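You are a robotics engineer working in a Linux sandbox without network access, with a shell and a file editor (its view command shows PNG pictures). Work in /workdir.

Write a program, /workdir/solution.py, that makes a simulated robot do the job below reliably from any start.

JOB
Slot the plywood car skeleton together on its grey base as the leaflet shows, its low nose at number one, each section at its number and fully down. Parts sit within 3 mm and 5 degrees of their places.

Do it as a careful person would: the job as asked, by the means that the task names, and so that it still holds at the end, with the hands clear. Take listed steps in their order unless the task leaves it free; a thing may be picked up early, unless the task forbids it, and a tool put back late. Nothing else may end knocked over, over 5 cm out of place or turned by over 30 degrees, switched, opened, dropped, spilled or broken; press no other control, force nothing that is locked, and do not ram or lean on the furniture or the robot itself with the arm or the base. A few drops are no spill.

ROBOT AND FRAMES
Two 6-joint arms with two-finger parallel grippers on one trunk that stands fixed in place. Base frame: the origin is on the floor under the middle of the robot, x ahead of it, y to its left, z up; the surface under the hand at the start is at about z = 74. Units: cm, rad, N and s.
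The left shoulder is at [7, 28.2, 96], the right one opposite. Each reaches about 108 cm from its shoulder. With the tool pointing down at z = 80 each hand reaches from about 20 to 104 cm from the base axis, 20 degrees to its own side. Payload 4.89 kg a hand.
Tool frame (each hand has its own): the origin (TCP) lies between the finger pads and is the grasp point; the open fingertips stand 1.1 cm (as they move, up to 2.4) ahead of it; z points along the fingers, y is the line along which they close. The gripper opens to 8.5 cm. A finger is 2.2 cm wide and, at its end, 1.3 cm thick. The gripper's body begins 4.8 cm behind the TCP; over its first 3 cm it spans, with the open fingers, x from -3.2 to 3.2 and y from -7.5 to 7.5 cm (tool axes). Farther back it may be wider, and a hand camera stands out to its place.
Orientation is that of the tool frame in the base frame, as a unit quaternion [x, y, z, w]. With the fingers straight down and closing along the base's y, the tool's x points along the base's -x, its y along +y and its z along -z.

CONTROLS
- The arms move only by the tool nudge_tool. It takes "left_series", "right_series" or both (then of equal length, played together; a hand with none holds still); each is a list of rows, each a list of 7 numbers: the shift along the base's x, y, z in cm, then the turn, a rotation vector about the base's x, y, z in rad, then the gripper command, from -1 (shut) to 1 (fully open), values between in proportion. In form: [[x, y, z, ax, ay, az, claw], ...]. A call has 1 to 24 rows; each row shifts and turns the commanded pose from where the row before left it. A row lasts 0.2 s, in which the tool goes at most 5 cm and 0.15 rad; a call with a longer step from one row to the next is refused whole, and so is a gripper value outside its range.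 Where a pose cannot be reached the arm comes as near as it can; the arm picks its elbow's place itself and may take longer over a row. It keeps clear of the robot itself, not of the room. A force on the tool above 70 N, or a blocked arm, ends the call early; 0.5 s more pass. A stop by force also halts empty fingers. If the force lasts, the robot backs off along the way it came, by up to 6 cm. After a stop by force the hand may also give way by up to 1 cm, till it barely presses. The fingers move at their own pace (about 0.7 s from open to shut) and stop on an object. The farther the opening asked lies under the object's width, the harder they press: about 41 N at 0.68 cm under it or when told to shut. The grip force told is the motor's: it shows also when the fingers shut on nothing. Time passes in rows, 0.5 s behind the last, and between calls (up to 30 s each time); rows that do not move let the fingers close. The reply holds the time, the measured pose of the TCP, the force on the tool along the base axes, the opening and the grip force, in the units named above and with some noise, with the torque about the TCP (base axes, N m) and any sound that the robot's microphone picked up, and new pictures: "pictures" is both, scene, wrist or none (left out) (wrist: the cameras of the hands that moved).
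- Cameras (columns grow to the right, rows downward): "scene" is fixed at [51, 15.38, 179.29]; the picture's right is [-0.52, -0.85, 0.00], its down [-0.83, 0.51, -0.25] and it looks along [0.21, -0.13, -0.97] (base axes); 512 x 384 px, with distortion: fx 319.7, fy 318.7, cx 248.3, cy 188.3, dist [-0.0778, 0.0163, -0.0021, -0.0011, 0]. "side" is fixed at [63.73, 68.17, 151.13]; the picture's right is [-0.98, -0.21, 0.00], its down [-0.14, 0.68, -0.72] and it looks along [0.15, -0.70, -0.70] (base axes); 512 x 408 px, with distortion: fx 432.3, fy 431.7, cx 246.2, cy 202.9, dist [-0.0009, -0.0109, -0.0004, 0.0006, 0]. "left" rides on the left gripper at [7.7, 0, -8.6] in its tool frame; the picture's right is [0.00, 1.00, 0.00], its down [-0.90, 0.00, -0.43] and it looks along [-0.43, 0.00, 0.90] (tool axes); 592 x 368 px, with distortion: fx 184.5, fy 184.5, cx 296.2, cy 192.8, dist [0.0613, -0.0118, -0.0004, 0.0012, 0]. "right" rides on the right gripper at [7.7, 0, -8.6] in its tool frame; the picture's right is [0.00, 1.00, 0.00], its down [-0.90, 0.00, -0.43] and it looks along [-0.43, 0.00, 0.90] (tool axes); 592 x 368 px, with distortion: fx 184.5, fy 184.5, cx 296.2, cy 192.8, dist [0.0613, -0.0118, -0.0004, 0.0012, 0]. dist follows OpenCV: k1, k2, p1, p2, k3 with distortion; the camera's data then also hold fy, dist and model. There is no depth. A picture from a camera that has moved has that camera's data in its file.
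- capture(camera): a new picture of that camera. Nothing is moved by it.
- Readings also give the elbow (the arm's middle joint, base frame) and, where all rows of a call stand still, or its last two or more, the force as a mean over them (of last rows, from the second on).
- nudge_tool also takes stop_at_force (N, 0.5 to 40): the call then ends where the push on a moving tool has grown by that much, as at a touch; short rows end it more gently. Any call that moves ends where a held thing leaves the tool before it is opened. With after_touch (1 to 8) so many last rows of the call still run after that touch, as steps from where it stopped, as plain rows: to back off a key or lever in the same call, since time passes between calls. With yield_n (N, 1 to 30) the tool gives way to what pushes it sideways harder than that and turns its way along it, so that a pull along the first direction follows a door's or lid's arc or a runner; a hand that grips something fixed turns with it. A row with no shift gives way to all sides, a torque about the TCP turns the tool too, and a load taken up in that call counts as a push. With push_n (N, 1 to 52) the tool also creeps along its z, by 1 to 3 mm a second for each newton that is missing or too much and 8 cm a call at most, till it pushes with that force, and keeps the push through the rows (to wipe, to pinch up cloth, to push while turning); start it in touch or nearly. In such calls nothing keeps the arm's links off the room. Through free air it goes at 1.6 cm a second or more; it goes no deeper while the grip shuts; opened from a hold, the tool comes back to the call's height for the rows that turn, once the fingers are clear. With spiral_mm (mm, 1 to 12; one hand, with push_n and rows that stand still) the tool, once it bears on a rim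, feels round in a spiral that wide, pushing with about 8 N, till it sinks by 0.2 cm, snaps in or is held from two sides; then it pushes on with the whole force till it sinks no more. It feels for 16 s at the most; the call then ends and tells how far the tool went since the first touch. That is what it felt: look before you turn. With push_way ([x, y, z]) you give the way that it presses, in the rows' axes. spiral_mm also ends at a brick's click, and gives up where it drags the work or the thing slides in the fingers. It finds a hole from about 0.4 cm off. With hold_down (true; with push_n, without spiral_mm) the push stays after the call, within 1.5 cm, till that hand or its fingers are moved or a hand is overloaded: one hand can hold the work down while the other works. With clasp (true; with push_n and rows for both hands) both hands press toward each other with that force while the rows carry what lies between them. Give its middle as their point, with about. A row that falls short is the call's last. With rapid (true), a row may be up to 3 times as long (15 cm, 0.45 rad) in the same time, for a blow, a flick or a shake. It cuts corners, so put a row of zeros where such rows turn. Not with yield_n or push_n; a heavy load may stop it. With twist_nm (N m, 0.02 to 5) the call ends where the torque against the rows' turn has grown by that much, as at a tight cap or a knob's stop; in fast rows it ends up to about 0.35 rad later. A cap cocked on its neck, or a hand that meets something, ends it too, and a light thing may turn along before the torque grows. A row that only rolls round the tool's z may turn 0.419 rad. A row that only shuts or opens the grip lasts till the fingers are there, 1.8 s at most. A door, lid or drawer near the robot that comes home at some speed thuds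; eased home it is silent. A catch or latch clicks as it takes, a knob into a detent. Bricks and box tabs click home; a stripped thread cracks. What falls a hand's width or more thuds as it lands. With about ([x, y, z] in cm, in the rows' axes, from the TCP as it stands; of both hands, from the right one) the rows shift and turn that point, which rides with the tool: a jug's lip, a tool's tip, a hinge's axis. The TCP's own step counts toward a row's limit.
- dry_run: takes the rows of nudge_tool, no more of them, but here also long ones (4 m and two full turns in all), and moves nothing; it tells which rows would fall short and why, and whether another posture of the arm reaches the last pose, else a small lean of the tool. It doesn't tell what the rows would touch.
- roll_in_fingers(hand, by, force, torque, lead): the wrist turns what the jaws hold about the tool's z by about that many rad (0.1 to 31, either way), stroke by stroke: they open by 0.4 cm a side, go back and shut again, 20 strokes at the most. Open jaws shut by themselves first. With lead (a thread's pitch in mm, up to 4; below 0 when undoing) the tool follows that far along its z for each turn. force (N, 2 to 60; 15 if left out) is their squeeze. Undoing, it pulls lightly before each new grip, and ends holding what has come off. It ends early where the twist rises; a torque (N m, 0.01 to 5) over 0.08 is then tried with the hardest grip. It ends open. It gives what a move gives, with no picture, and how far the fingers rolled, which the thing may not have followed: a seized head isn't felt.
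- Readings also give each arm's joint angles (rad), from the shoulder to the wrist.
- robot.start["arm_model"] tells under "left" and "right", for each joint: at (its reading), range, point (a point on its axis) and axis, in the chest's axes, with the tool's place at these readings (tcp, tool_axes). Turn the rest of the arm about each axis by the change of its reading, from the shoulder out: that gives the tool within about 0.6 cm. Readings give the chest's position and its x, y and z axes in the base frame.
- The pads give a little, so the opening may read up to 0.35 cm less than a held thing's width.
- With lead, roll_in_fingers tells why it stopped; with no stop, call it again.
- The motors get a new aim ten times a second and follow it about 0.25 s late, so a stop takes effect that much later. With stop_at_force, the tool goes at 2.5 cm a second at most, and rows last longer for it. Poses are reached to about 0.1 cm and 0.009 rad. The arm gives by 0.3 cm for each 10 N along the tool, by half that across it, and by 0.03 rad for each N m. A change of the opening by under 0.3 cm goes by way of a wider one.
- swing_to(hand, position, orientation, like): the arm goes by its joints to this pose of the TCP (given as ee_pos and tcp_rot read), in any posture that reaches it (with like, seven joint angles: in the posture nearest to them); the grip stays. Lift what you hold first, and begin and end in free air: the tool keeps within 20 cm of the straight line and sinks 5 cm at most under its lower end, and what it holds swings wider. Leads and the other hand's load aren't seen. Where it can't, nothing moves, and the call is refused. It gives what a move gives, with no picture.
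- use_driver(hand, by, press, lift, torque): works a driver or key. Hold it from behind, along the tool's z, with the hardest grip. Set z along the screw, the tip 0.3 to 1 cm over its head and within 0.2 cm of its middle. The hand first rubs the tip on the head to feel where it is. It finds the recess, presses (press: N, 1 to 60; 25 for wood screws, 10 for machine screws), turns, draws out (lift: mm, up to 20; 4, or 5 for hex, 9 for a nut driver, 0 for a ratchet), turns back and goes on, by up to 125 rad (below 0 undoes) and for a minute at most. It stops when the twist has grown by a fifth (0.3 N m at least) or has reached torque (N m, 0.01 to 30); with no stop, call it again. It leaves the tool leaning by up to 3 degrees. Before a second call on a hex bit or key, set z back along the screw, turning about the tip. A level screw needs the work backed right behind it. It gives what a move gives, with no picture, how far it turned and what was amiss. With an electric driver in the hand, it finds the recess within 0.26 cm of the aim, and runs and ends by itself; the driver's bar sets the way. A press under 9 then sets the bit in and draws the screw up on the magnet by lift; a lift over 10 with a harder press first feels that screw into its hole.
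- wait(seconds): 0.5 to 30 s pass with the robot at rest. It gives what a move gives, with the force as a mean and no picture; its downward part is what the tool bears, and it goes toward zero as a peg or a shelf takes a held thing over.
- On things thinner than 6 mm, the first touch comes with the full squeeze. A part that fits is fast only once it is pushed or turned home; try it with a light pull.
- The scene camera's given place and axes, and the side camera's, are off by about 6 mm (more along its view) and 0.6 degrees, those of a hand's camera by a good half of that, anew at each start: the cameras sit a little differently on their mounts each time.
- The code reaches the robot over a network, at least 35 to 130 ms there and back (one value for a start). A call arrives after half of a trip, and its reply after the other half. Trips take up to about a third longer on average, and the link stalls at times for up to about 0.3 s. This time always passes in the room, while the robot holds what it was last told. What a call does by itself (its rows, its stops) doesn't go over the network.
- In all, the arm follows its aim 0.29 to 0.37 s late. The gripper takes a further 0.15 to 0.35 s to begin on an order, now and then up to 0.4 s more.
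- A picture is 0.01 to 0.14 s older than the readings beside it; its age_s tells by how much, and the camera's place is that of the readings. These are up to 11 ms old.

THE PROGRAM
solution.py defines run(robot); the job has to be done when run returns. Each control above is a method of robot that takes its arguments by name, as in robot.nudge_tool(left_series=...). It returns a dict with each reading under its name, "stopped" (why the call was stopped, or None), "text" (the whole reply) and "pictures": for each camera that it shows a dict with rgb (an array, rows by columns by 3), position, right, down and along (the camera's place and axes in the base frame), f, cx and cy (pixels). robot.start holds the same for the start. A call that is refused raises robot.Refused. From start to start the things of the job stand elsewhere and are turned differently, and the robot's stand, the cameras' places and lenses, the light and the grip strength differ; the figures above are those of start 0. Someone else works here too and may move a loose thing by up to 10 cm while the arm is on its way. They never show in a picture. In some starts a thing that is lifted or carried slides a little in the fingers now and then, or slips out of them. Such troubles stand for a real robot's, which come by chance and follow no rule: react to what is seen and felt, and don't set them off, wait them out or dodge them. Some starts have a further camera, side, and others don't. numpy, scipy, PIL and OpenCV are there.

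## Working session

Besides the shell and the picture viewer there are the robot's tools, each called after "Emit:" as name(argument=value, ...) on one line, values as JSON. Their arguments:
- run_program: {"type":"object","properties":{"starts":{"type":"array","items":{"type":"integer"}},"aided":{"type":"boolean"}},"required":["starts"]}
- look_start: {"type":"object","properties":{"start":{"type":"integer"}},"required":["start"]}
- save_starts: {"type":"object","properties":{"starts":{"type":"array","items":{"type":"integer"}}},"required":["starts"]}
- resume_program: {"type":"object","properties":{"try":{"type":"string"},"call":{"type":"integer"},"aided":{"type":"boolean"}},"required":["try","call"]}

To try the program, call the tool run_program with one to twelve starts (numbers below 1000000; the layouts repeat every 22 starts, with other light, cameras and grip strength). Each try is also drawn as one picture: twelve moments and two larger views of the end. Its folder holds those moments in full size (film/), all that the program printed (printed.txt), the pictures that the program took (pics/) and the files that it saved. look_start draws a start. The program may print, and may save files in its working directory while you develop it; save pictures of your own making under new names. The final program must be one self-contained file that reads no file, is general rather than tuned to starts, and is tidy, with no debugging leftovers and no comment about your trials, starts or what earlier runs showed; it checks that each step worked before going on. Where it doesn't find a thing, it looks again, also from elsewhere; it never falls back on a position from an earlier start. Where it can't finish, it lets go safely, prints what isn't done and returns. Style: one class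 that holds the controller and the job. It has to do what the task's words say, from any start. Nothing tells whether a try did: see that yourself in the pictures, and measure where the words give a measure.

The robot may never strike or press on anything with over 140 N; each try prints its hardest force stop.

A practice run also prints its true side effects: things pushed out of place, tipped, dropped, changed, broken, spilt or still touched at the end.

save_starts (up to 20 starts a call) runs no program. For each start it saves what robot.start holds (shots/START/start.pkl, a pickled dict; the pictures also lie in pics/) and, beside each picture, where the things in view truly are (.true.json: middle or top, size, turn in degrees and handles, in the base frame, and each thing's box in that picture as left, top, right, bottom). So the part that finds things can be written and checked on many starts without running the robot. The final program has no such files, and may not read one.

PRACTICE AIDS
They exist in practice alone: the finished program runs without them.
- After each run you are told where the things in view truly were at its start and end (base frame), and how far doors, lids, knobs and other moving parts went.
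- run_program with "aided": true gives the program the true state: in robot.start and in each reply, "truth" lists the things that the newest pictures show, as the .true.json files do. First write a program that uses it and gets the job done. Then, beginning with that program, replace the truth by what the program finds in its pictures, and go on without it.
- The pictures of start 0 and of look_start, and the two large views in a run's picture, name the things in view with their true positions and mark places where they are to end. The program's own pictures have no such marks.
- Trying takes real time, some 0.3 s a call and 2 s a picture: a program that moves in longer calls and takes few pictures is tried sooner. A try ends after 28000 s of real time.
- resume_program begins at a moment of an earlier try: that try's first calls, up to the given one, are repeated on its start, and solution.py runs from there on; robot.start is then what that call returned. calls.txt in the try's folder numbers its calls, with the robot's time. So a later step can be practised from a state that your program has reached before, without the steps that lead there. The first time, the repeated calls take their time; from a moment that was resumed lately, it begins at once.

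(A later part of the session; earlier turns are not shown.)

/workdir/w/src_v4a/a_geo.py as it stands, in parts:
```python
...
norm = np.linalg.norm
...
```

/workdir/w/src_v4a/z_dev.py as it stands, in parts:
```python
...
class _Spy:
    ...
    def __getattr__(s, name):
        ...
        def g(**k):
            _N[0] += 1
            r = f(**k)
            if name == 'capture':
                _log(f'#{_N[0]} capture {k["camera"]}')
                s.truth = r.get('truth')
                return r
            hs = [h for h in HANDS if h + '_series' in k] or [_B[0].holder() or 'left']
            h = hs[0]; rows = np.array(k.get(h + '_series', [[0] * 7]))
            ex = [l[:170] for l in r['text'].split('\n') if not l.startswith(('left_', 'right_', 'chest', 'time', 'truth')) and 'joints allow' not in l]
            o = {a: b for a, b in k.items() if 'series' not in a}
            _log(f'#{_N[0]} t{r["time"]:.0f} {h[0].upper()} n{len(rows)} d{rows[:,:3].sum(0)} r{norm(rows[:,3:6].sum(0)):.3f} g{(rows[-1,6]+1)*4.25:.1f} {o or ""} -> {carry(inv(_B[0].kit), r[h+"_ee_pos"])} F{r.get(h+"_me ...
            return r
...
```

```bash
cd /workdir; n=$(grep -n "== place_wheel" runs/026_start19/log.txt | head -1 | cut -d: -f1); sed -n "$n,$((n+140))p" runs/026_start19/log.txt | grep -v -E "capture|fit_plate" | cut -c1-175 | awk '/== inspect/{skip=1} /== find_wheels/{skip=0} !skip' | head -75
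```

```text
== place_wheel the far front wheel
   plan_wheel (3s) cost=0.4 width=5.4 gape=7.2 hand=right index=8 grip [-0.  -0.   0.4] [ 0.  0. -1.]
#113 t221 R n7 d[ 2.57  3.18 -7.69] r0.574 g7.2  -> [ 10.55 -34.85  15.33] F[1.0, 0.4, -0.7] T[0.0, -0.02, -0.01] o7.19 0.0N
   fit_wheel  share 0.89 moved [ 0.02  0.04 -0.  ] [ 0.08  0.   -0.95]  at [ 10.48 -34.75   0.74] x[0.9, 0.43, -0.0] y[-0.43, 0.9, 0.02] z[0.01, -0.01, 1.0]
#115 t222 R n2 d[-0.07  0.09  0.02] r0.018 g7.2  -> [ 10.38 -34.71  15.31] F[0.0, -0.2, 0.1] T[0.0, 0.0, 0.02] o7.25 0.0N
#116 t227 R n19 d[ 0.1  -0.05 -9.17] r0.000 g7.2 {'stop_at_force': 5} -> [ 10.53 -34.69   6.03] F[-0.1, -0.4, 0.1] T[-0.02, -0.01, 0.01] o7.19 0.0N
   fit_wheel  share 0.96 moved [-0.03 -0.08  0.  ] [-0.67  0.    0.48]  at [ 10.49 -34.83   0.74] x[0.9, 0.44, -0.0] y[-0.44, 0.9, 0.0] z[0.0, -0.0, 1.0]
#118 t228 R n2 d[-0.04 -0.15  0.11] r0.013 g7.2  -> [ 10.52 -34.75   6.14] F[-1.1, -0.7, -0.5] T[0.03, 0.01, -0.02] o7.24 0.0N
#119 t230 R n5 d[-0.02 -0.09 -2.2 ] r0.000 g7.2 {'stop_at_force': 5} -> [ 10.46 -34.87   3.94] F[-0.1, 0.2, 0.1] T[0.01, -0.01, 0.0] o7.19 0.0N
#120 t232 R n6 d[ 0.04  0.03 -2.8 ] r0.000 g7.2 {'stop_at_force': 5} -> [ 10.59 -34.82   1.14] F[0.1, 0.0, 0.4] T[0.02, 0.04, 0.01] o7.19 0.1N
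#121 t234 R n1 d[0. 0. 0.] r0.000 g0.0  -> [ 10.6  -34.83   1.15] F[0.04, 0.09, 0.06] T[0.02, 0.0, 0.01] o5.37 23.8N
#122 t236 R n6 d[0.  0.  2.8] r0.000 g0.0 {'stop_at_force': 15} -> [ 10.62 -34.82   4.05] F[-0.3, -0.5, 0.2] T[0.01, -0.01, 0.0] o5.37 23.8N
   DROP the far front wheel 1 51
#123 t238 R n5 d[-0.43 -0.    0.  ] r0.264 g6.0  -> [ 10.17 -34.88   4.05] F[0.9, 0.0, 0.1] T[-0.01, 0.0, 0.02] o6.0 0.0N
#124 t241 R n6 d[0. 0. 0.] r0.000 g0.0  -> [ 10.43 -34.83   5.67] F[-0.44, 0.39, 15.74] T[0.19, 0.05, 0.09] o0.71 9.7N
#125 t243 R n24 d[-1.62 23.65  0.12] r0.922 g0.0  -> [  9.89 -30.95   3.89] F[0.3, -0.4, -1.2] T[0.0, 0.01, -0.02] o0.01 0.0N stopped in row 6 (right hand): the held thing lef
#126 t245 R n1 d[0 0 0] r0.000 g4.2 {'seconds': 1.5} -> [  9.9  -30.99   3.93] F[-0.05, 0.03, -0.03] T[0.0, 0.01, -0.01] o0.01 0.0N
!! place_wheel RuntimeError('it slipped out of the fingers')
== find_wheels
   fit_wheel  share 0.99 moved [ 0.01 -0.   -0.  ] [ 0.2  0.  -0. ]  at [ 29.06 -28.52   0.77] x[-0.07, 1.0, 0.0] y[-1.0, -0.07, 0.01] z[0.01, 0.0, 1.0]
   fit_wheel  share 0.94 moved [0.01 0.   0.01] [ 0.1  -0.    0.23]  at [ -7.88 -35.28   0.75] x[0.9, 0.28, -0.34] y[-0.29, 0.96, 0.01] z[0.33, 0.09, 0.94]
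   fit_wheel  share 0.88 moved [ 0.02 -0.02  0.  ] [ 0.08  0.   -0.33]  at [  0.64 -29.34   1.5 ] x[0.01, 0.95, 0.3] y[-1.0, 0.02, -0.0] z[-0.01, -0.3, 0.95]
   fit_wheel  share 0.99 moved [-0.02 -0.56  0.07] [0.64 0.   3.92]  at [ 29.06 -28.52   0.77] x[-0.07, 1.0, 0.0] y[-1.0, -0.07, 0.01] z[0.01, 0.0, 1.0]
   fit_wheel  share 0.93 moved [-0.31  0.31  0.05] [0.65 0.   1.78]  at [ -7.88 -35.28   0.75] x[0.96, 0.29, 0.0] y[-0.29, 0.96, 0.01] z[0.0, -0.01, 1.0]
   fit_wheel  share 0.87 moved [0.16 0.36 0.  ] [-0.17  0.   -0.85]  at [  0.64 -29.34   1.5 ] x[0.01, 1.0, 0.0] y[-1.0, 0.01, -0.0] z[-0.0, 0.0, 1.0]
   fit_wheel  share 0.93 moved [-0.27  0.4  -0.03] [20.46  0.   -3.16]  at [ -7.88 -35.28   0.75] x[0.94, 0.28, 0.19] y[-0.29, 0.96, 0.0] z[-0.18, -0.05, 0.98]
   fit_wheel  share 1.0 moved [-0.19 -0.47 -0.02] [-8.58 -0.    5.47]  at [ 29.06 -28.52   0.77] x[-0.07, 1.0, 0.05] y[-1.0, -0.07, 0.02] z[0.02, -0.05, 1.0]
   fit_wheel  share 0.89 moved [ 0.16 -0.24  0.58] [ 2.74 -0.   -3.78]  at [  0.64 -29.34   1.5 ] x[0.02, 0.97, -0.25] y[-1.0, 0.01, -0.0] z[0.0, 0.25, 0.97]
   fit_wheel  share 0.98 moved [ 0.02  0.03 -0.25] [-0.31  0.    0.3 ]  at [ 10.52 -34.25  -1.27] x[1.0, 0.0, 0.01] y[-0.01, 0.01, 1.0] z[-0.0, -1.0, 0.01]
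   fit_wheel  share 0.98 moved [-0.01 -0.46 -0.08] [ -0.43  -0.   -11.73]  at [ 10.52 -34.25  -1.27] x[0.93, 0.36, 0.01] y[-0.01, 0.0, 1.0] z[0.35, -0.93, 0.01]
   fit_wheel  share 1.0 moved [ 0.46  0.46 -0.34] [-6.3  -0.   33.27]  at [ 29.07 -28.52   0.76] x[0.05, -0.3, 0.95] y[-1.0, -0.07, 0.03] z[0.05, -0.95, -0.3]
== place_wheel the far front wheel
   plan_wheel (4s) cost=1.9 width=5.4 gape=7.2 hand=left index=5 grip [-0.    0.38  1.03] [ 0.   -0.34 -0.94]
#147 t304 L n24 d[  8.78 -19.25  -0.68] r2.919 g7.2  -> [  0.02 -28.19  16.55] F[-0.1, -0.6, -0.7] T[0.04, 0.05, -0.03] o7.19 0.1N
#148 t305 L n2 d[ 0.37 -0.8  -0.11] r0.122 g7.2  -> [  0.31 -28.99  16.42] F[0.1, -0.8, -0.5] T[-0.03, -0.02, 0.03] o7.19 0.1N
   fit_wheel  share 0.69 moved [ 0.05 -0.03  0.01] [ 0.28  0.   -1.  ]  at [  0.67 -29.29   1.5 ] x[0.03, 0.97, -0.25] y[-1.0, 0.03, -0.0] z[0.01, 0.25, 0.97]
#150 t306 L n2 d[-0.01 -0.04  0.2 ] r0.019 g7.2  -> [  0.39 -29.02  16.67] F[-1.3, 0.0, 0.3] T[-0.01, 0.01, 0.0] o7.19 0.0N
#151 t311 L n19 d[-0.09 -0.01 -9.17] r0.000 g7.2 {'stop_at_force': 5} -> [  0.43 -28.92   7.55] F[0.0, 1.2, -0.8] T[0.01, 0.02, -0.02] o7.19 0.1N
   fit_wheel  share 0.86 moved [-0.07  0.08 -0.02] [0.2  0.   0.42]  at [  0.59 -29.36   1.5 ] x[0.03, 0.97, -0.25] y[-1.0, 0.03, 0.0] z[0.01, 0.25, 0.97]
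#153 t312 L n1 d[-0.21 -0.17 -0.06] r0.000 g7.2  -> [  0.19 -29.16   7.46] F[-0.9, -0.1, 0.5] T[-0.01, -0.02, 0.02] o7.19 0.0N
#154 t314 L n5 d[ 0.02  0.07 -2.17] r0.000 g7.2 {'stop_at_force': 5} -> [  0.17 -29.03   5.46] F[-0.4, -0.1, 0.5] T[0.01, -0.01, 0.01] o7.19 0.0N
#155 t315 L n6 d[ 0.04 -0.06 -2.97] r0.000 g7.2 {'stop_at_force': 5} -> [  0.19 -29.02   2.39] F[-0.1, 0.0, 0.4] T[-0.02, 0.0, 0.01] o7.19 0.2N
#156 t318 L n1 d[0. 0. 0.] r0.000 g0.0  -> [  0.18 -29.02   2.39] F[-0.17, 0.03, 1.36] T[0.0, 0.0, -0.02] o5.38 23.7N
#157 t320 L n6 d[0.  0.  2.8] r0.000 g0.0 {'stop_at_force': 15} -> [  0.32 -29.19   5.23] F[-0.3, -0.2, 1.1] T[-0.03, 0.03, -0.03] o5.38 23.8N
#158 t326 L n24 d[-0.71  4.76  0.27] r1.825 g0.0  -> [ -0.5  -24.35   5.43] F[-0.2, -0.3, -0.8] T[-0.05, 0.01, 0.01] o5.38 23.9N
#159 t329 L n24 d[ 8.21 -1.01  8.92] r1.415 g0.0  -> [ -3.73 -19.48  11.56] F[1.0, 0.4, -0.6] T[0.0, 0.02, 0.01] o5.38 24.0N left hand out of reach, approached as far as the a
#160 t335 L n24 d[-0.02 29.95 -7.97] r0.000 g0.0  -> [-3.75 10.12  5.65] F[-14.8, -2.8, 42.9] T[0.94, -1.26, 0.36] o5.38 23.6N
#161 t336 L n4 d[-0.    5.99  0.  ] r0.000 g0.0  -> [-3.21 15.76  5.66] F[-0.1, -15.3, 37.1] T[0.79, -1.14, -0.36] o5.38 23.9N
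#162 t340 L n15 d[11.03 -5.25  0.79] r0.524 g0.0  -> [ 7.04 11.61  4.94] F[-20.4, 9.3, 10.0] T[-0.46, -1.09, 0.06] o5.38 23.6N
#163 t342 L n4 d[ 0.78 -1.11  1.51] r0.052 g0.0  -> [ 8.04 10.52  6.33] F[-12.6, 9.7, 6.7] T[-0.46, -0.75, 0.21] o5.38 24.0N
#164 t343 L n2 d[-0.22 -0.02  0.12] r0.014 g0.0  -> [ 7.91 10.31  6.31] F[-7.2, 4.0, 1.9] T[-0.26, -0.38, 0.07] o5.38 23.5N
#165 t344 L n3 d[-0.09  0.18 -1.46] r0.000 g0.0 {'stop_at_force': 5} -> [ 7.76 10.35  6.08] F[-8.9, 2.2, 2.2] T[-0.19, -0.47, -0.03] o5.38 23.5N stopped in row 3 (left hand): 
!! place_wheel RuntimeError('it met something on its way down')
== place_wheel the far front wheel
#166 t346 L n5 d[0.06 0.15 0.37] r0.012 g0.0  -> [ 7.76 10.35  6.44] F[-6.1, -2.9, -0.8] T[0.09, -0.29, -0.23] o5.38 23.7N
#167 t347 L n2 d[0.06 0.15 0.01] r0.018 g0.0  -> [ 7.85 10.49  6.41] F[-5.3, -1.9, -0.4] T[0.11, -0.25, -0.22] o5.38 23.7N
#168 t348 L n4 d[-0.04  0.01 -1.56] r0.000 g0.0 {'stop_at_force': 5} -> [ 7.76 10.49  6.21] F[-8.0, -0.3, 1.8] T[0.06, -0.37, -0.13] o5.38 23.7N stopped in row 3 (left hand): 
!! place_wheel RuntimeError('it met something on its way down')
== put_back
#169 t354 L n24 d[-4.04  0.07  6.92] r1.716 g0.0  -> [ 3.96 10.68 13.14] F[0.2, -0.2, -0.1] T[0.0, 0.03, 0.01] o5.38 23.5N
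#170 t360 L n24 d[ -3.54 -11.78   0.65] r1.509 g0.0  -> [ 0.4  -1.28 13.6 ] F[0.8, -0.1, -0.8] T[0.03, -0.02, 0.01] o5.38 23.1N
#171 t364 L n16 d[  0.02 -27.89  -7.56] r0.000 g0.0  -> [  0.14 -28.91   6.33] F[-0.3, -0.9, 0.1] T[0.0, 0.01, 0.0] o5.38 23.7N
#172 t365 L n4 d[ 0.04 -0.21 -2.29] r0.021 g0.0  -> [  0.34 -29.24   3.85] F[-0.3, 1.1, 0.1] T[-0.01, 0.0, -0.03] o5.38 23.4N
#173 t366 L n1 d[-0.17  0.12  0.19] r0.000 g0.0  -> [  0.14 -29.13   4.04] F[0.7, 0.8, -1.3] T[0.02, 0.04, -0.03] o5.38 24.2N
#174 t368 L n4 d[ 0.03  0.01 -1.63] r0.000 g0.0 {'stop_at_force': 5} -> [  0.25 -29.28   2.54] F[0.0, 1.6, -0.4] T[0.02, 0.0, 0.01] o5.38 23.6N
#175 t369 L n1 d[0. 0. 0.] r0.000 g6.6  -> [  0.27 -29.26   2.55] F[-0.13, 0.17, -0.25] T[0.02, 0.01, 0.0] o6.65 0.0N
#176 t370 L n2 d[0.02 0.69 2.71] r0.000 g6.6  -> [  0.27 -28.64   5.13] F[0.7, -0.3, 0.7] T[-0.01, 0.01, 0.02] o6.65 0.0N
== find_wheels
   fit_wheel  share 1.0 moved [-0.01  0.01 -0.  ] [-0.06 -0.   -0.08]  at [ 10.51 -34.24  -1.26] x[0.93, 0.36, 0.01] y[-0.01, 0.01, 1.0] z[0.35, -0.93, 0.01]
   fit_wheel  share 0.97 moved [ 0.    0.01 -0.02] [ 0.29  0.   -0.08]  at [ -7.88 -35.27   0.73] x[0.9, 0.27, -0.34] y[-0.29, 0.96, 0.02] z[0.33, 0.08, 0.94]
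   fit_wheel  share 0.85 moved [ 0.11 -0.31  0.06] [ 0.5   0.   -5.16]  at [ 30.25 -28.72   0.76] x[0.91, 0.42, -0.0] y[-0.42, 0.91, 0.01] z[0.0, -0.01, 1.0]
   fit_wheel  share 0.96 moved [-0.31  0.32  0.03] [0.85 0.   1.51]  at [ -7.88 -35.27   0.73] x[0.96, 0.28, 0.0] y[-0.28, 0.96, 0.01] z[0.0, -0.01, 1.0]
   fit_wheel  share 0.95 moved [-0.23  0.48 -0.09] [18.5   0.   -2.01]  at [ -7.88 -35.27   0.73] x[0.95, 0.28, 0.13] y[-0.28, 0.96, 0.01] z[-0.12, -0.04, 0.99]
   fit_wheel  share 0.85 moved [ 0.15 -0.18 -0.04] [-6.45  0.   -7.13]  at [ 30.25 -28.71   0.76] x[0.83, 0.38, 0.4] y[-0.42, 0.91, 0.01] z[-0.36, -0.18, 0.92]
   fit_wheel  share 1.0 moved [ 0.01  0.04 -0.25] [-0.33 -0.    0.7 ]  at [ 10.51 -34.25  -1.26] x[1.0, 0.0, 0.01] y[-0.01, 0.01, 1.0] z[-0.0, -1.0, 0.01]
```

```bash
cd /workdir && grep -c "out of reach" runs/026_*/log.txt runs/025_*/log.txt | grep -v ":0"; grep -h "out of reach" runs/026_start19/log.txt | head -1 | cut -c150-; n=$(grep -n "^!! put_back" runs/026_start9/log.txt | head -1 | cut -d: -f1); sed -n "$((n-38)),$((n+1))p" runs/026_start9/log.txt | grep -v -E "capture|fit_plate" | cut -c1-170
```

```text
runs/026_start19/log.txt:13
runs/026_start2/log.txt:2
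approached as far as the arm can: row 12 (row 12: joint 3 at its end (1 is at the shoulder); short by 2.1 cm and 0.017 rad)
#393 t869 L n16 d[-4.05 -3.41  3.08] r1.572 g8.5  -> [ 2.95 29.04 18.99] F[0.5, -0.9, -0.9] T[0.03, 0.02, 0.0] o8.53 0.0N stops so far: 1, the hardest at 96 N
#395 t872 L n8 d[22.16 -6.63  1.88] r0.006 g8.5  -> [25.23 22.46 20.71] F[-0.1, 0.7, 0.1] T[-0.01, -0.01, -0.03] o8.53 0.0N stops so far: 1, the hardest at 96 N
#397 t876 L n14 d[-45.3   23.1    5.26] r0.173 g8.5  -> [-20.27  45.51  26.1 ] F[0.1, -0.7, -0.1] T[-0.01, 0.02, -0.01] o8.53 0.1N stops so far: 1, the hardest at 96 N
#398 t880 R n15 d[41.29 36.17 -5.06] r0.173 g8.5  -> [ 21.36 -10.45  20.91] F[0.8, -0.2, -0.3] T[-0.02, 0.02, 0.0] o8.5 0.0N stops so far: 1, the hardest at 96 N
== find_wheels
   fit_wheel  share 0.9 moved [0.03 0.08 0.07] [-0.01 -0.   -0.21]  at [ 7.32 10.53  2.77] x[0.0, 1.0, 0.0] y[-1.0, 0.0, -0.0] z[-0.0, 0.0, 1.0]
   fit_wheel  share 0.8 moved [-0.03  0.04  0.03] [-0.06  0.   -0.05]  at [  7.36 -10.53   2.73] x[0.0, 1.0, 0.0] y[-1.0, 0.0, -0.0] z[-0.0, 0.0, 1.0]
   fit_wheel  share 0.99 moved [-0.   -0.01 -0.  ] [-0.08  0.    0.09]  at [ 25.5  -17.89   0.76] x[-0.2, 0.97, 0.12] y[-0.98, -0.2, -0.0] z[0.02, -0.12, 0.99]
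   fit_wheel  share 0.99 moved [-0.02 -0.51  0.06] [-0.14  0.   -3.46]  at [ 25.5  -17.89   0.76] x[-0.2, 0.98, 0.0] y[-0.98, -0.2, -0.0] z[-0.0, -0.0, 1.0]
   fit_wheel  share 0.66 moved [-0.39  0.05  0.38] [-0.01 -0.   -5.48]  at [38.61 -3.55  1.08] x[0.99, 0.17, 0.0] y[-0.17, 0.99, -0.0] z[-0.0, 0.0, 1.0]
   fit_wheel  share 0.97 moved [-1.2   0.66  0.05] [ -0.58  -0.   -17.4 ]  at [ 25.53 -17.87   0.75] x[-0.22, 0.98, 0.0] y[-0.98, -0.22, -0.01] z[-0.01, -0.0, 1.0]
   fit_wheel  share 0.99 moved [ 0.07 -0.19 -0.31] [-9.27 -0.    7.09]  at [ 25.5  -17.89   0.76] x[-0.2, 0.98, -0.02] y[-0.98, -0.2, -0.0] z[-0.01, 0.02, 1.0]
== place_wheel the near front wheel
   plan_wheel (0s) cost=1.2 width=5.4 gape=7.2 hand=right index=22 grip [-0.    0.14  0.38] [ 0.   -0.34 -0.94]
#400 t890 R n5 d[ 4.01 -7.51 -4.8 ] r0.291 g7.2  -> [ 25.29 -17.81  16.01] F[0.0, 0.2, -0.3] T[0.01, -0.03, 0.02] o7.25 0.1N stops so far: 1, the hardest at 96 N
   fit_wheel  share 0.94 moved [ 0.01  0.01 -0.  ] [0.15 0.   0.26]  at [ 25.48 -17.88   0.76] x[-0.2, 0.97, 0.12] y[-0.98, -0.21, -0.0] z[0.02, -0.11, 0.99]
#402 t894 R n20 d[ 0.07 -0.14 -9.88] r0.000 g7.2 {'stop_at_force': 5} -> [ 25.37 -17.84   6.33] F[0.1, -0.2, 0.5] T[-0.01, -0.03, -0.03] o7.25 0.2N stops so far: 1, the h
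   fit_wheel  share 0.98 moved [-0.    0.02 -0.01] [ 0.06  0.   -0.32]  at [ 25.46 -17.88   0.76] x[-0.2, 0.97, 0.12] y[-0.98, -0.2, 0.0] z[0.02, -0.11, 0.99]
#404 t896 R n5 d[-0.04 -0.12 -2.4 ] r0.000 g7.2 {'stop_at_force': 5} -> [ 25.26 -18.01   3.87] F[-0.2, 1.1, -0.3] T[-0.02, -0.02, 0.02] o7.25 0.1N stops so far: 1, the ha
#405 t898 R n6 d[ 0.07  0.05 -2.74] r0.000 g7.2 {'stop_at_force': 5} -> [ 25.27 -17.9    1.07] F[0.5, 0.0, -0.3] T[-0.01, 0.04, 0.01] o7.25 0.1N stops so far: 1, the hard
#406 t900 R n1 d[0. 0. 0.] r0.000 g0.0  -> [ 25.27 -17.91   1.1 ] F[0.0, -0.12, 0.24] T[0.0, 0.0, 0.02] o5.32 20.3N stops so far: 1, the hardest at 96 N
#407 t902 R n6 d[0.  0.  2.8] r0.000 g0.0 {'stop_at_force': 15} -> [ 25.37 -17.89   3.84] F[0.5, -0.1, -0.5] T[-0.01, 0.0, -0.05] o5.32 20.5N stops so far: 1, the hardest
#408 t908 R n24 d[-28.8    0.08   8.66] r0.215 g0.0  -> [ -3.52 -17.86  12.62] F[-0.1, -0.5, -0.6] T[-0.01, 0.03, 0.01] o5.32 21.0N stops so far: 1, the hardest at 96 N
#409 t912 R n19 d[-2.15 28.32 -6.66] r0.016 g0.0  -> [-5.53 10.31  6.25] F[-0.3, -5.0, 5.1] T[0.13, -0.07, -0.1] o5.32 20.5N stops so far: 1, the hardest at 96 N
#410 t913 R n5 d[-0.06  0.18 -2.01] r0.000 g0.0 {'stop_at_force': 5} -> [-5.5  10.36  6.21] F[0.9, -1.3, 1.3] T[0.04, -0.01, -0.03] o5.32 20.7N stops so far: 1, the harde
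!! place_wheel RuntimeError('it met something on its way down')
== place_wheel the near front wheel
#411 t915 R n5 d[-0.09  0.14 -0.37] r0.007 g0.0  -> [-5.64 10.37  6.2 ] F[1.0, -4.5, 5.9] T[0.18, -0.15, -0.12] o5.32 20.7N stops so far: 1, the hardest at 96 N
#412 t916 R n4 d[ 0.05  0.12 -1.96] r0.000 g0.0 {'stop_at_force': 5} -> [-5.62 10.35  6.17] F[0.8, -2.4, 1.8] T[0.04, 0.0, -0.03] o5.32 21.2N stops so far: 1, the hardest
!! place_wheel RuntimeError('it met something on its way down')
== put_back
#413 t922 R n24 d[25.91 -1.76  0.26] r0.216 g0.0  -> [19.18 11.06 12.4 ] F[-2.0, -0.6, 5.6] T[0.03, -0.08, -0.26] o8.35 3.1N stops so far: 2, the hardest at 96 N stopped 
#414 t924 R n1 d[0 0 0] r0.000 g4.2 {'seconds': 1.5} -> [19.19 11.06 12.54] F[-2.69, -0.15, 7.08] T[0.04, 0.03, -0.2] o8.16 4.1N stops so far: 2, the hardest at 96 N
!! put_back RuntimeError('stopped in row 24 (right hand): the force on the tool passed its limit at 84 N (the readings are from after the stop); the commanded pose is now
== place_wheel the near front wheel
```

```bash
cd /workdir/w && cat > drops_b.py <<'E'
import sys,re,glob
import numpy as np
for d in sorted(glob.glob('/workdir/runs/'+sys.argv[1]+'_start*')):
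    L=open(d+'/log.txt').read().split('\n'); print(d.split('/')[-1])
    for i,l in enumerate(L):
        if 'DROP' in l:
            j=i+1
            while not L[j+1].startswith('#') or ' n6 d[0. 0. 0.]' not in L[j+1]: j+=1
            pos=re.search(r'-> (\[.*?\])',L[j])[1]
            k=next((k for k in range(j,len(L)) if L[k].startswith('== find_wheels') or L[k].startswith('   locate_plate')),None); seen=[]
            if k and 'find_wheels' in L[k]:
                while k<len(L) and not L[k].startswith('== place'):
                    m=re.search(r'share ([\d.]+) .* at \[(.*?)\] x.*y\[(.*?)\]',L[k])
                    if m and float(m[1])>.75 and 'fit_wheel' in L[k]:
                        p=np.array(m[2].split(),float); y=np.array(m[3].split(','),float)
                        if not(abs(abs(p[0]-1)-6.4)<.3 and abs(abs(p[1])-10.5)<.3) and all(np.linalg.norm(p-q[0])>1 for q in seen): seen.append((p,y))
                    k+=1
            print('  ',l.strip()[5:],pos,'->',' '.join('(%.0f,%.0f,%.1f|%.0f°)'%(*p,np.degrees(np.arcsin(min(1,abs(y[2]))))) for p,y in seen))
E
python3 drops_b.py 026
```

```text
026_start0
   the far front wheel 27 42 [ 7.37 -5.49  7.26] -> (19,-36,0.7|1°) (3,-36,-1.3|90°) (22,-27,1.5|1°)
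   the far rear wheel 26 46 [  9.75 -26.53   5.37] -> (3,-36,-1.3|90°) (8,-27,0.1|79°) (2,-17,2.7|0°)
   the near front wheel 31 44 [-7.15 -1.33  5.98] -> (3,-36,-1.3|90°)
026_start1
   the far front wheel 22 31 [-7.65 -3.76  4.76] -> (18,-37,0.8|0°) (23,-29,1.5|1°) (3,-36,0.7|0°) (3,-22,1.5|1°)
   the far rear wheel 17 32 [  7.07 -22.68   5.18] -> (18,-37,0.8|1°) (23,-29,1.5|1°) (3,-21,0.1|76°)
   the near front wheel 47 50 [-7.42 10.53  6.48] -> (23,-29,1.6|1°) (-5,11,2.8|13°)
   the near rear wheel 5 31 [ 10.23 -28.73   4.84] -> (20,-30,-0.3|76°)
026_start11
   the far front wheel 17 38 [  7.66 -17.37   7.93] -> (22,-24,1.5|1°) (27,-9,-1.3|90°) (7,-26,1.5|0°) (7,-21,1.6|0°)
   the far rear wheel 18 51 [ 8.51 -8.77 16.43] -> (7,-26,1.5|0°) (7,-21,1.6|0°) (8,-5,0.8|90°)
026_start14
   the far front wheel 34 50 [ 7.46 -7.18  7.69] -> (31,-23,0.7|0°) (31,-13,0.8|1°) (-12,-4,0.7|1°)
   the near front wheel 6 47 [ 18.11 -22.75   5.14] -> (31,-13,0.8|0°) (30,-29,-1.3|90°)
026_start17
   the far front wheel 25 52 [  7.42 -29.23   3.86] -> (22,-36,0.7|1°) (16,-38,0.7|1°) (26,-27,0.7|1°) (9,-33,-0.8|79°)
   the far rear wheel 38 55 [  7.64 -30.06   6.32] -> (9,-33,-0.8|79°) (26,-27,0.7|1°) (2,-39,-1.2|90°)
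   the near front wheel 14 55 [ -0.46 -32.87   4.22] -> (2,-39,-1.3|90°) (6,-34,-1.3|90°)
   the near rear wheel 0 40 [  4.84 -34.62   3.29] -> (6,-34,-1.3|90°)
026_start19
   the far front wheel 1 51 [ 10.17 -34.88   4.05] -> (29,-29,0.8|1°) (-8,-35,0.8|1°) (1,-29,1.5|0°) (11,-34,-1.3|90°)
026_start2
   the far front wheel 45 87 [ -6.74 -25.43   8.28] -> (14,-36,0.7|1°) (22,-25,1.6|0°) (-4,-36,0.7|1°)
   the far rear wheel 16 43 [ 13.43 -24.5    5.39] -> (-4,-36,0.7|1°) (15,-30,-0.5|90°)
   the near front wheel 14 52 [  1.71 -29.61   5.31] -> (8,-33,-0.8|79°)
026_start3
   the far front wheel 49 53 [ 7.35 10.6   5.8 ] -> (22,-24,1.5|0°) (29,-2,0.8|1°) (6,-23,1.5|0°)
   the far rear wheel 13 26 [  7.75 -21.91   5.38] -> (22,-23,1.5|0°) (29,-2,0.7|1°) (4,-22,1.5|1°)
   the near front wheel 31 44 [-5.38 -1.43  7.26] -> (29,-2,0.7|0°) (-6,-4,2.7|1°)
   the near rear wheel 12 34 [ 6.43 -1.83 17.64] -> (16,-3,-0.5|90°)
026_start4
   the far front wheel 17 40 [  7.65 -20.81   6.6 ] -> (23,-29,1.5|1°) (2,-35,0.8|1°) (17,-28,1.6|1°) (7,-23,1.6|0°)
   the far rear wheel 31 43 [  7.37 -20.21   5.49] -> (23,-29,1.6|1°) (17,-28,1.5|1°) (3,-22,-0.1|82°)
   the near front wheel 29 48 [ -7.03 -13.07   6.18] -> (23,-29,1.6|1°) (-1,-23,-0.4|90°)
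   the near rear wheel 21 38 [ -6.3  -22.38   5.2 ] -> (-1,-23,-0.5|90°)
026_start5
   the far front wheel 4 86 [ -6.33 -35.65   3.91] -> (12,-36,0.7|0°) (23,-28,1.5|0°) (16,-30,1.5|0°) (-6,-36,-1.3|90°)
   the far rear wheel 10 52 [ 10.18 -36.38   4.37] -> (23,-28,1.6|0°) (-6,-36,-1.3|90°) (10,-33,-0.8|79°)
   the near front wheel 29 55 [ -3.74 -26.99   4.92] -> (-6,-36,-1.3|90°) (6,-33,-0.9|82°)
   the near rear wheel 27 41 [ -7.13 -24.03   5.19] -> (0,-31,-0.6|74°)
026_start7
   the far front wheel 80 86 [ 7.76 10.19  7.3 ] -> (30,-25,0.7|0°) (-2,-26,1.5|1°) (-4,-35,0.8|1°)
026_start9
   the far front wheel 26 46 [  7.28 -12.66  10.09] -> (25,-18,0.8|0°) (9,-37,0.7|1°) (6,-24,1.5|0°) (12,-18,0.1|79°)
   the far rear wheel 12 47 [  2.53 -17.76  13.08] -> (25,-18,0.8|0°) (7,-20,0.2|76°) (5,-28,0.1|79°)
   the near front wheel 47 55 [-6.78  8.64  6.5 ] -> (25,-18,0.8|0°)
```

```bash
cd /workdir && sed -i "s/'joints allow' not in l\]/'joints allow' not in l and 'stops so far' not in l]/" src/z_dev.py; n=$(grep -n "hardest at 96" runs/026_start9/log.txt | head -1 | cut -d: -f1); sed -n "$((n-62)),$((n+3))p" runs/026_start9/log.txt | grep -v -E "capture|fit_plate" | cut -c1-190 | tail -42; grep -E "^(==|!!)" runs/026_start9/log.txt | grep -v find_wheels | sed -n 5,45p | cut -c1-80 | tr '\n' ';'
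```

```text
   fit_wheel  share 0.96 moved [-0.03 -0.23  0.04] [ 0.25  0.   -0.12]  at [-7.37 -0.03  2.74] x[0.0, 1.0, -0.0] y[-1.0, 0.0, 0.0] z[0.0, -0.0, 1.0]
!! place_wheel RuntimeError('it does not sit in its pocket')
== inspect
#233 t491 R n4 d[ 0.    0.   12.31] r0.000 g6.3  -> [-9.28 -0.28 18.71] F[0.7, 0.6, -0.3] T[0.02, 0.01, 0.03] o6.33 0.0N
#234 t492 R n4 d[ 0.52  9.28 -1.34] r0.357 g8.5  -> [-8.86  9.   17.37] F[0.2, -0.7, 0.3] T[0.03, 0.0, 0.01] o8.51 0.1N
#236 t495 R n9 d[ 22.57 -18.99   1.03] r0.611 g8.5  -> [13.56 -9.73 18.33] F[0.5, -0.3, -0.8] T[-0.01, -0.01, -0.01] o8.51 0.1N
#238 t500 R n19 d[ 0.5  -3.37 -3.47] r2.268 g8.5  -> [ 14.19 -13.19  14.92] F[0.2, 0.1, 0.2] T[0.02, 0.0, -0.01] o8.51 0.1N
#240 t504 R n19 d[-13.77 -14.82   7.18] r2.267 g8.5  -> [  0.33 -27.93  22.22] F[0.2, -1.4, 0.0] T[-0.01, -0.03, 0.01] o8.51 0.1N
#242 t506 R n6 d[15.85  1.94  0.33] r0.261 g8.5  -> [ 15.94 -25.94  22.4 ] F[-0.1, 0.6, -0.1] T[0.02, -0.03, 0.01] o8.51 0.1N
#244 t511 R n17 d[ -7.93 -11.89   0.15] r1.576 g8.5  -> [  8.24 -37.96  22.55] F[-0.6, -1.1, -0.8] T[0.0, -0.02, 0.0] o8.51 0.1N
#246 t515 R n16 d[-28.36  -8.49   3.42] r1.602 g8.5  -> [-20.3  -46.41  25.95] F[-1.0, 0.4, 0.3] T[-0.02, 0.0, -0.02] o8.51 0.1N
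#247 t518 L n14 d[ 33.86 -35.42  -7.32] r0.011 g8.5  -> [13.74  9.88 18.6 ] F[-0.4, 0.0, -0.1] T[-0.01, -0.01, -0.02] o8.53 0.1N
#249 t523 L n19 d[ 0.31  3.22 -3.74] r2.276 g8.5  -> [14.04 13.18 14.73] F[-0.5, -0.2, 0.0] T[-0.01, 0.01, 0.01] o8.53 0.0N
#251 t529 L n23 d[-22.79 -22.19   2.64] r2.322 g8.5  -> [-8.81 -9.   17.53] F[0.1, -0.8, -0.6] T[0.0, 0.04, 0.03] o8.53 0.1N
   fit_base  share 1.0 moved [-0.    0.02  0.  ] [ 0.    0.   -0.02]  at 
== find_wheels
   fit_wheel  share 0.8 moved [0.03 0.07 0.09] [-0.15  0.   -0.4 ]  at [ 7.33 10.53  2.79] x[0.01, 1.0, 0.0] y[-1.0, 0.01, -0.0] z[-0.0, 0.0, 1.0]
   fit_wheel  share 1.0 moved [ 0.01 -0.02  0.01] [-0.01 -0.    0.17]  at [ 25.46 -17.91   0.78] x[-0.2, 0.96, -0.2] y[-0.98, -0.2, -0.0] z[-0.04, 0.19, 0.98]
   fit_wheel  share 0.98 moved [ 0.01 -0.01 -0.  ] [-0.15  0.   -0.5 ]  at [  5.49 -27.93   0.12] x[0.97, 0.0, -0.22] y[0.22, -0.03, 0.97] z[-0.0, -1.0, -0.03]
   fit_wheel  share 1.0 moved [-0.03 -0.47  0.08] [-0.13 -0.   -3.39]  at [ 25.46 -17.91   0.78] x[-0.2, 0.98, 0.0] y[-0.98, -0.2, -0.0] z[-0.0, -0.0, 1.0]
   fit_wheel  share 0.95 moved [-0.   -0.13  0.05] [ 0.08 -0.   14.69]  at [-7.37 -0.03  2.75] x[0.01, 1.0, 0.0] y[-1.0, 0.01, 0.0] z[0.0, -0.0, 1.0]
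   fit_wheel  share 1.0 moved [ 0.02 -0.48 -0.09] [-0.94 -0.   -0.71]  at [ 25.46 -17.91   0.78] x[-0.2, 0.98, -0.09] y[-0.98, -0.2, -0.0] z[-0.02, 0.09, 1.0]
   fit_wheel  share 0.95 moved [-0.24 -0.57  0.04] [ 7.81 -0.    2.18]  at [-7.37 -0.03  2.75] x[0.0, 0.99, -0.17] y[-1.0, 0.0, -0.0] z[-0.0, 0.17, 0.99]
   fit_wheel  share 0.98 moved [-0.01  0.62 -0.07] [  1.58  -0.   -12.27]  at [  5.49 -27.93   0.12] x[0.98, 0.0, -0.21] y[0.21, -0.03, 0.98] z[-0.0, -1.0, -0.03]
   fit_wheel  share 0.98 moved [ 0.12 -0.34 -0.04] [-2.63  0.   -7.07]  at [  5.49 -27.93   0.12] x[0.97, -0.14, -0.22] y[0.22, -0.03, 0.98] z[-0.14, -0.99, 0.0]
== place_wheel the far rear wheel
   plan_wheel (5s) cost=1.9 width=5.4 gape=7.2 hand=right index=5 grip [-0.    0.38  1.03] [ 0.   -0.34 -0.94]
#253 t543 L n15 d[-11.29  54.56   8.44] r0.607 g8.5  -> [-20.41  45.87  25.72] F[-0.2, 0.6, 0.0] T[0.01, 0.02, 0.02] o8.53 0.0N
#254 t549 R n24 d[12.02 44.54 -9.91] r3.017 g7.2  -> [-8.04 -1.81 16.09] F[0.0, 0.6, 0.1] T[0.0, -0.01, 0.0] o7.21 0.0N
#255 t550 R n2 d[ 0.5   1.86 -0.41] r0.126 g7.2  -> [-7.7   0.03 15.67] F[0.3, 0.6, 0.4] T[0.03, -0.01, 0.03] o7.21 0.0N
   fit_wheel  share 0.84 moved [-0.02  0.01 -0.  ] [ 0.01 -0.   -0.41]  at [-7.38 -0.06  2.75] x[0.01, 1.0, 0.0] y[-1.0, 0.01, 0.0] z[0.0, -0.0, 1.0]
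#257 t553 R n14 d[-0.06 -0.08 -6.89] r0.000 g7.2 {'stop_at_force': 5} -> [-7.73 -0.01  8.82] F[-0.4, 0.1, -0.1] T[-0.01, 0.04, 0.0] o7.21 0.0N
   fit_wheel  share 0.88 moved [-0.05  0.02 -0.  ] [0.02 0.   0.13]  at [-7.41 -0.1   2.74] x[0.01, 1.0, 0.0] y[-1.0, 0.01, 0.0] z[0.0, -0.0, 1.0]
#259 t555 R n5 d[-0.06 -0.09 -2.25] r0.000 g7.2 {'stop_at_force': 5} -> [-7.82 -0.16  6.64] F[-0.3, 0.1, 0.4] T[0.01, -0.02, 0.0] o7.21 0.0N
#260 t557 R n6 d[ 0.03  0.06 -2.87] r0.000 g7.2 {'stop_at_force': 5} -> [-7.7  -0.1   3.71] F[-0.6, 0.6, 0.6] T[0.01, 0.0, -0.01] o7.21 0.1N
#261 t559 R n1 d[0. 0. 0.] r0.000 g0.0  -> [-7.69 -0.11  3.7 ] F[0.0, -0.27, 0.19] T[0.01, 0.01, 0.02] o5.4 21.0N
#262 t561 R n6 d[0.  0.  2.8] r0.000 g0.0 {'stop_at_force': 15} -> [-7.7  -0.15  6.55] F[-0.1, -0.3, -0.6] T[0.0, 0.02, 0.03] o5.4 20.5N
#263 t567 R n24 d[ 7.59 -0.06 10.6 ] r1.579 g0.0  -> [-0.1  -0.14 17.13] F[0.5, -1.0, -1.0] T[-0.01, 0.0, 0.01] o5.4 21.2N
#264 t572 R n24 d[  7.79  -2.76 -10.69] r1.620 g0.0  -> [ 5.46 -1.69 12.56] F[-0.2, 0.8, -2.0] T[-0.08, -0.01, 0.03] o7.49 0.4N stops so far: 1, the hardest at 96 N stopped in row 24 (right 
#265 t575 R n1 d[0 0 0] r0.000 g4.2 {'seconds': 1.5} -> [ 5.81 -1.65 12.71] F[0.12, -0.02, -0.03] T[-0.04, 0.01, 0.02] o0.02 15.4N stops so far: 1, the hardest at 96 N
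!! place_wheel RuntimeError('it slipped out of the fingers')
== inspect
== inspect;== place_wheel the far front wheel;!! place_wheel RuntimeError('it slipped out of the fingers');== inspect;== place_wheel the far front wheel;== place_wheel the far rear wheel;!! place_wheel RuntimeError('it slipped out of the fingers');== inspect;== place_wheel the far rear wheel;!! place_wheel RuntimeError('it does not sit in its pocket');== inspect;== place_wheel the far rear wheel;!! place_wheel RuntimeError('it slipped out of the fingers');== inspect;== place_wheel the far rear wheel;!! place_wheel RuntimeError('it does not sit in its pocket');== inspect;== place_wheel the far rear wheel;== place_wheel the near front wheel;!! place_wheel RuntimeError('it slipped out of the fingers');== inspect;== place_wheel the near front wheel;!! place_wheel RuntimeError('it met something on its way down');== place_wheel the near front wheel;!! place_wheel RuntimeError('it met something on its way down');== put_back;!! put_back RuntimeError('stopped in row 24 (right hand): the force on the tool ;== place_wheel the near front wheel;!! place_wheel RuntimeError('stopped in row 8 (right hand): the held thing left ;== place_wheel the near front wheel;!! place_wheel RuntimeError('it was not where it had been');== inspect;== find_plate the far side profile;== place_plate the far side profile;!! place_plate RuntimeError('it does not sit in its place');== find_plate the far side profile;== find_plate the near side profile;!! find_plate RuntimeError('it was not found');== find_plate the near side profile;!! find_plate RuntimeError('it was not found');== find_plate the near side profile;
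```

```bash
cd /workdir && grep -E "^(==|!!)|plan_wheel|fit_wheel" runs/026_start14/log.txt | grep -v -E "7\.[34][0-9]? +-?10\.|-5\.[345][0-9]? +10\." | tail -42 | head -24 | cut -c1-170
```

```text
!! place_wheel RuntimeError('no wheel was found within reach')
== inspect
== find_wheels
   fit_wheel  share 0.81 moved [-0.02  0.11  0.1 ] [-0.3  -0.    0.21]  at [ 7.29 10.48  2.8 ] x[-0.0, 1.0, -0.0] y[-1.0, -0.0, -0.01] z[-0.01, -0.0, 1.0]
   fit_wheel  share 1.0 moved [-0.02 -0.01 -0.01] [-0.02 -0.    0.13]  at [ 30.6  -12.78   0.76] x[0.7, 0.59, -0.41] y[-0.64, 0.77, 0.0] z[0.32, 0.26, 0.91]
   fit_wheel  share 1.0 moved [0.19 0.14 0.06] [ 0.18  0.   10.01]  at [ 30.59 -12.78   0.76] x[0.77, 0.64, 0.0] y[-0.64, 0.77, 0.0] z[0.0, -0.0, 1.0]
   fit_wheel  share 0.66 moved [ 0.94 -0.04 -0.41] [-2.19 -0.    4.92]  at [ 29.83 -13.57   0.29] x[0.82, 0.57, -0.0] y[-0.57, 0.82, -0.04] z[-0.02, 0.03, 1.0]
   fit_wheel  share 1.0 moved [0.16 0.25 0.46] [-2.52 -0.    2.76]  at [ 30.6  -12.78   0.75] x[0.73, 0.62, -0.28] y[-0.64, 0.77, 0.0] z[0.21, 0.18, 0.96]
   fit_wheel  share 1.0 moved [-0.29 -0.57 -0.07] [-20.72  -0.    11.03]  at [ 30.59 -12.77   0.76] x[0.02, 0.01, 1.0] y[-0.64, 0.76, 0.01] z[-0.76, -0.64, 0.03]
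== place_wheel the near rear wheel
   plan_wheel None (2s)
!! place_wheel RuntimeError('no wheel was found within reach')
== inspect
== find_wheels
   fit_wheel  share 0.85 moved [-0.05  0.12  0.04] [0.13 0.   0.25]  at [ 7.28 10.45  2.74] x[-0.0, 1.0, 0.0] y[-1.0, -0.0, 0.0] z[0.0, 0.0, 1.0]
   fit_wheel  share 1.0 moved [ 0.01  0.03 -0.01] [ 0.29 -0.    0.45]  at [ 30.58 -12.75   0.74] x[0.69, 0.59, -0.41] y[-0.65, 0.76, 0.01] z[0.32, 0.26, 0.91]
   fit_wheel  share 1.0 moved [0.2  0.17 0.04] [ 0.56  0.   10.31]  at [ 30.58 -12.75   0.74] x[0.76, 0.65, 0.0] y[-0.65, 0.76, 0.01] z[0.01, -0.01, 1.0]
   fit_wheel  share 1.0 moved [-0.02  0.21  0.4 ] [-1.38 -0.    5.87]  at [ 30.58 -12.75   0.74] x[0.75, 0.64, -0.15] y[-0.65, 0.76, 0.01] z[0.12, 0.09, 0.99]
   fit_wheel  share 0.66 moved [ 0.69 -0.13  0.06] [ 6.38  0.   -4.35]  at [-0.03 -9.69  3.68] x[0.18, 0.77, 0.62] y[-0.95, -0.02, 0.3] z[0.24, -0.64, 0.73]
== place_wheel the near rear wheel
   plan_wheel None (2s)
!! place_wheel RuntimeError('no wheel was found within reach')
== inspect
== find_wheels
```

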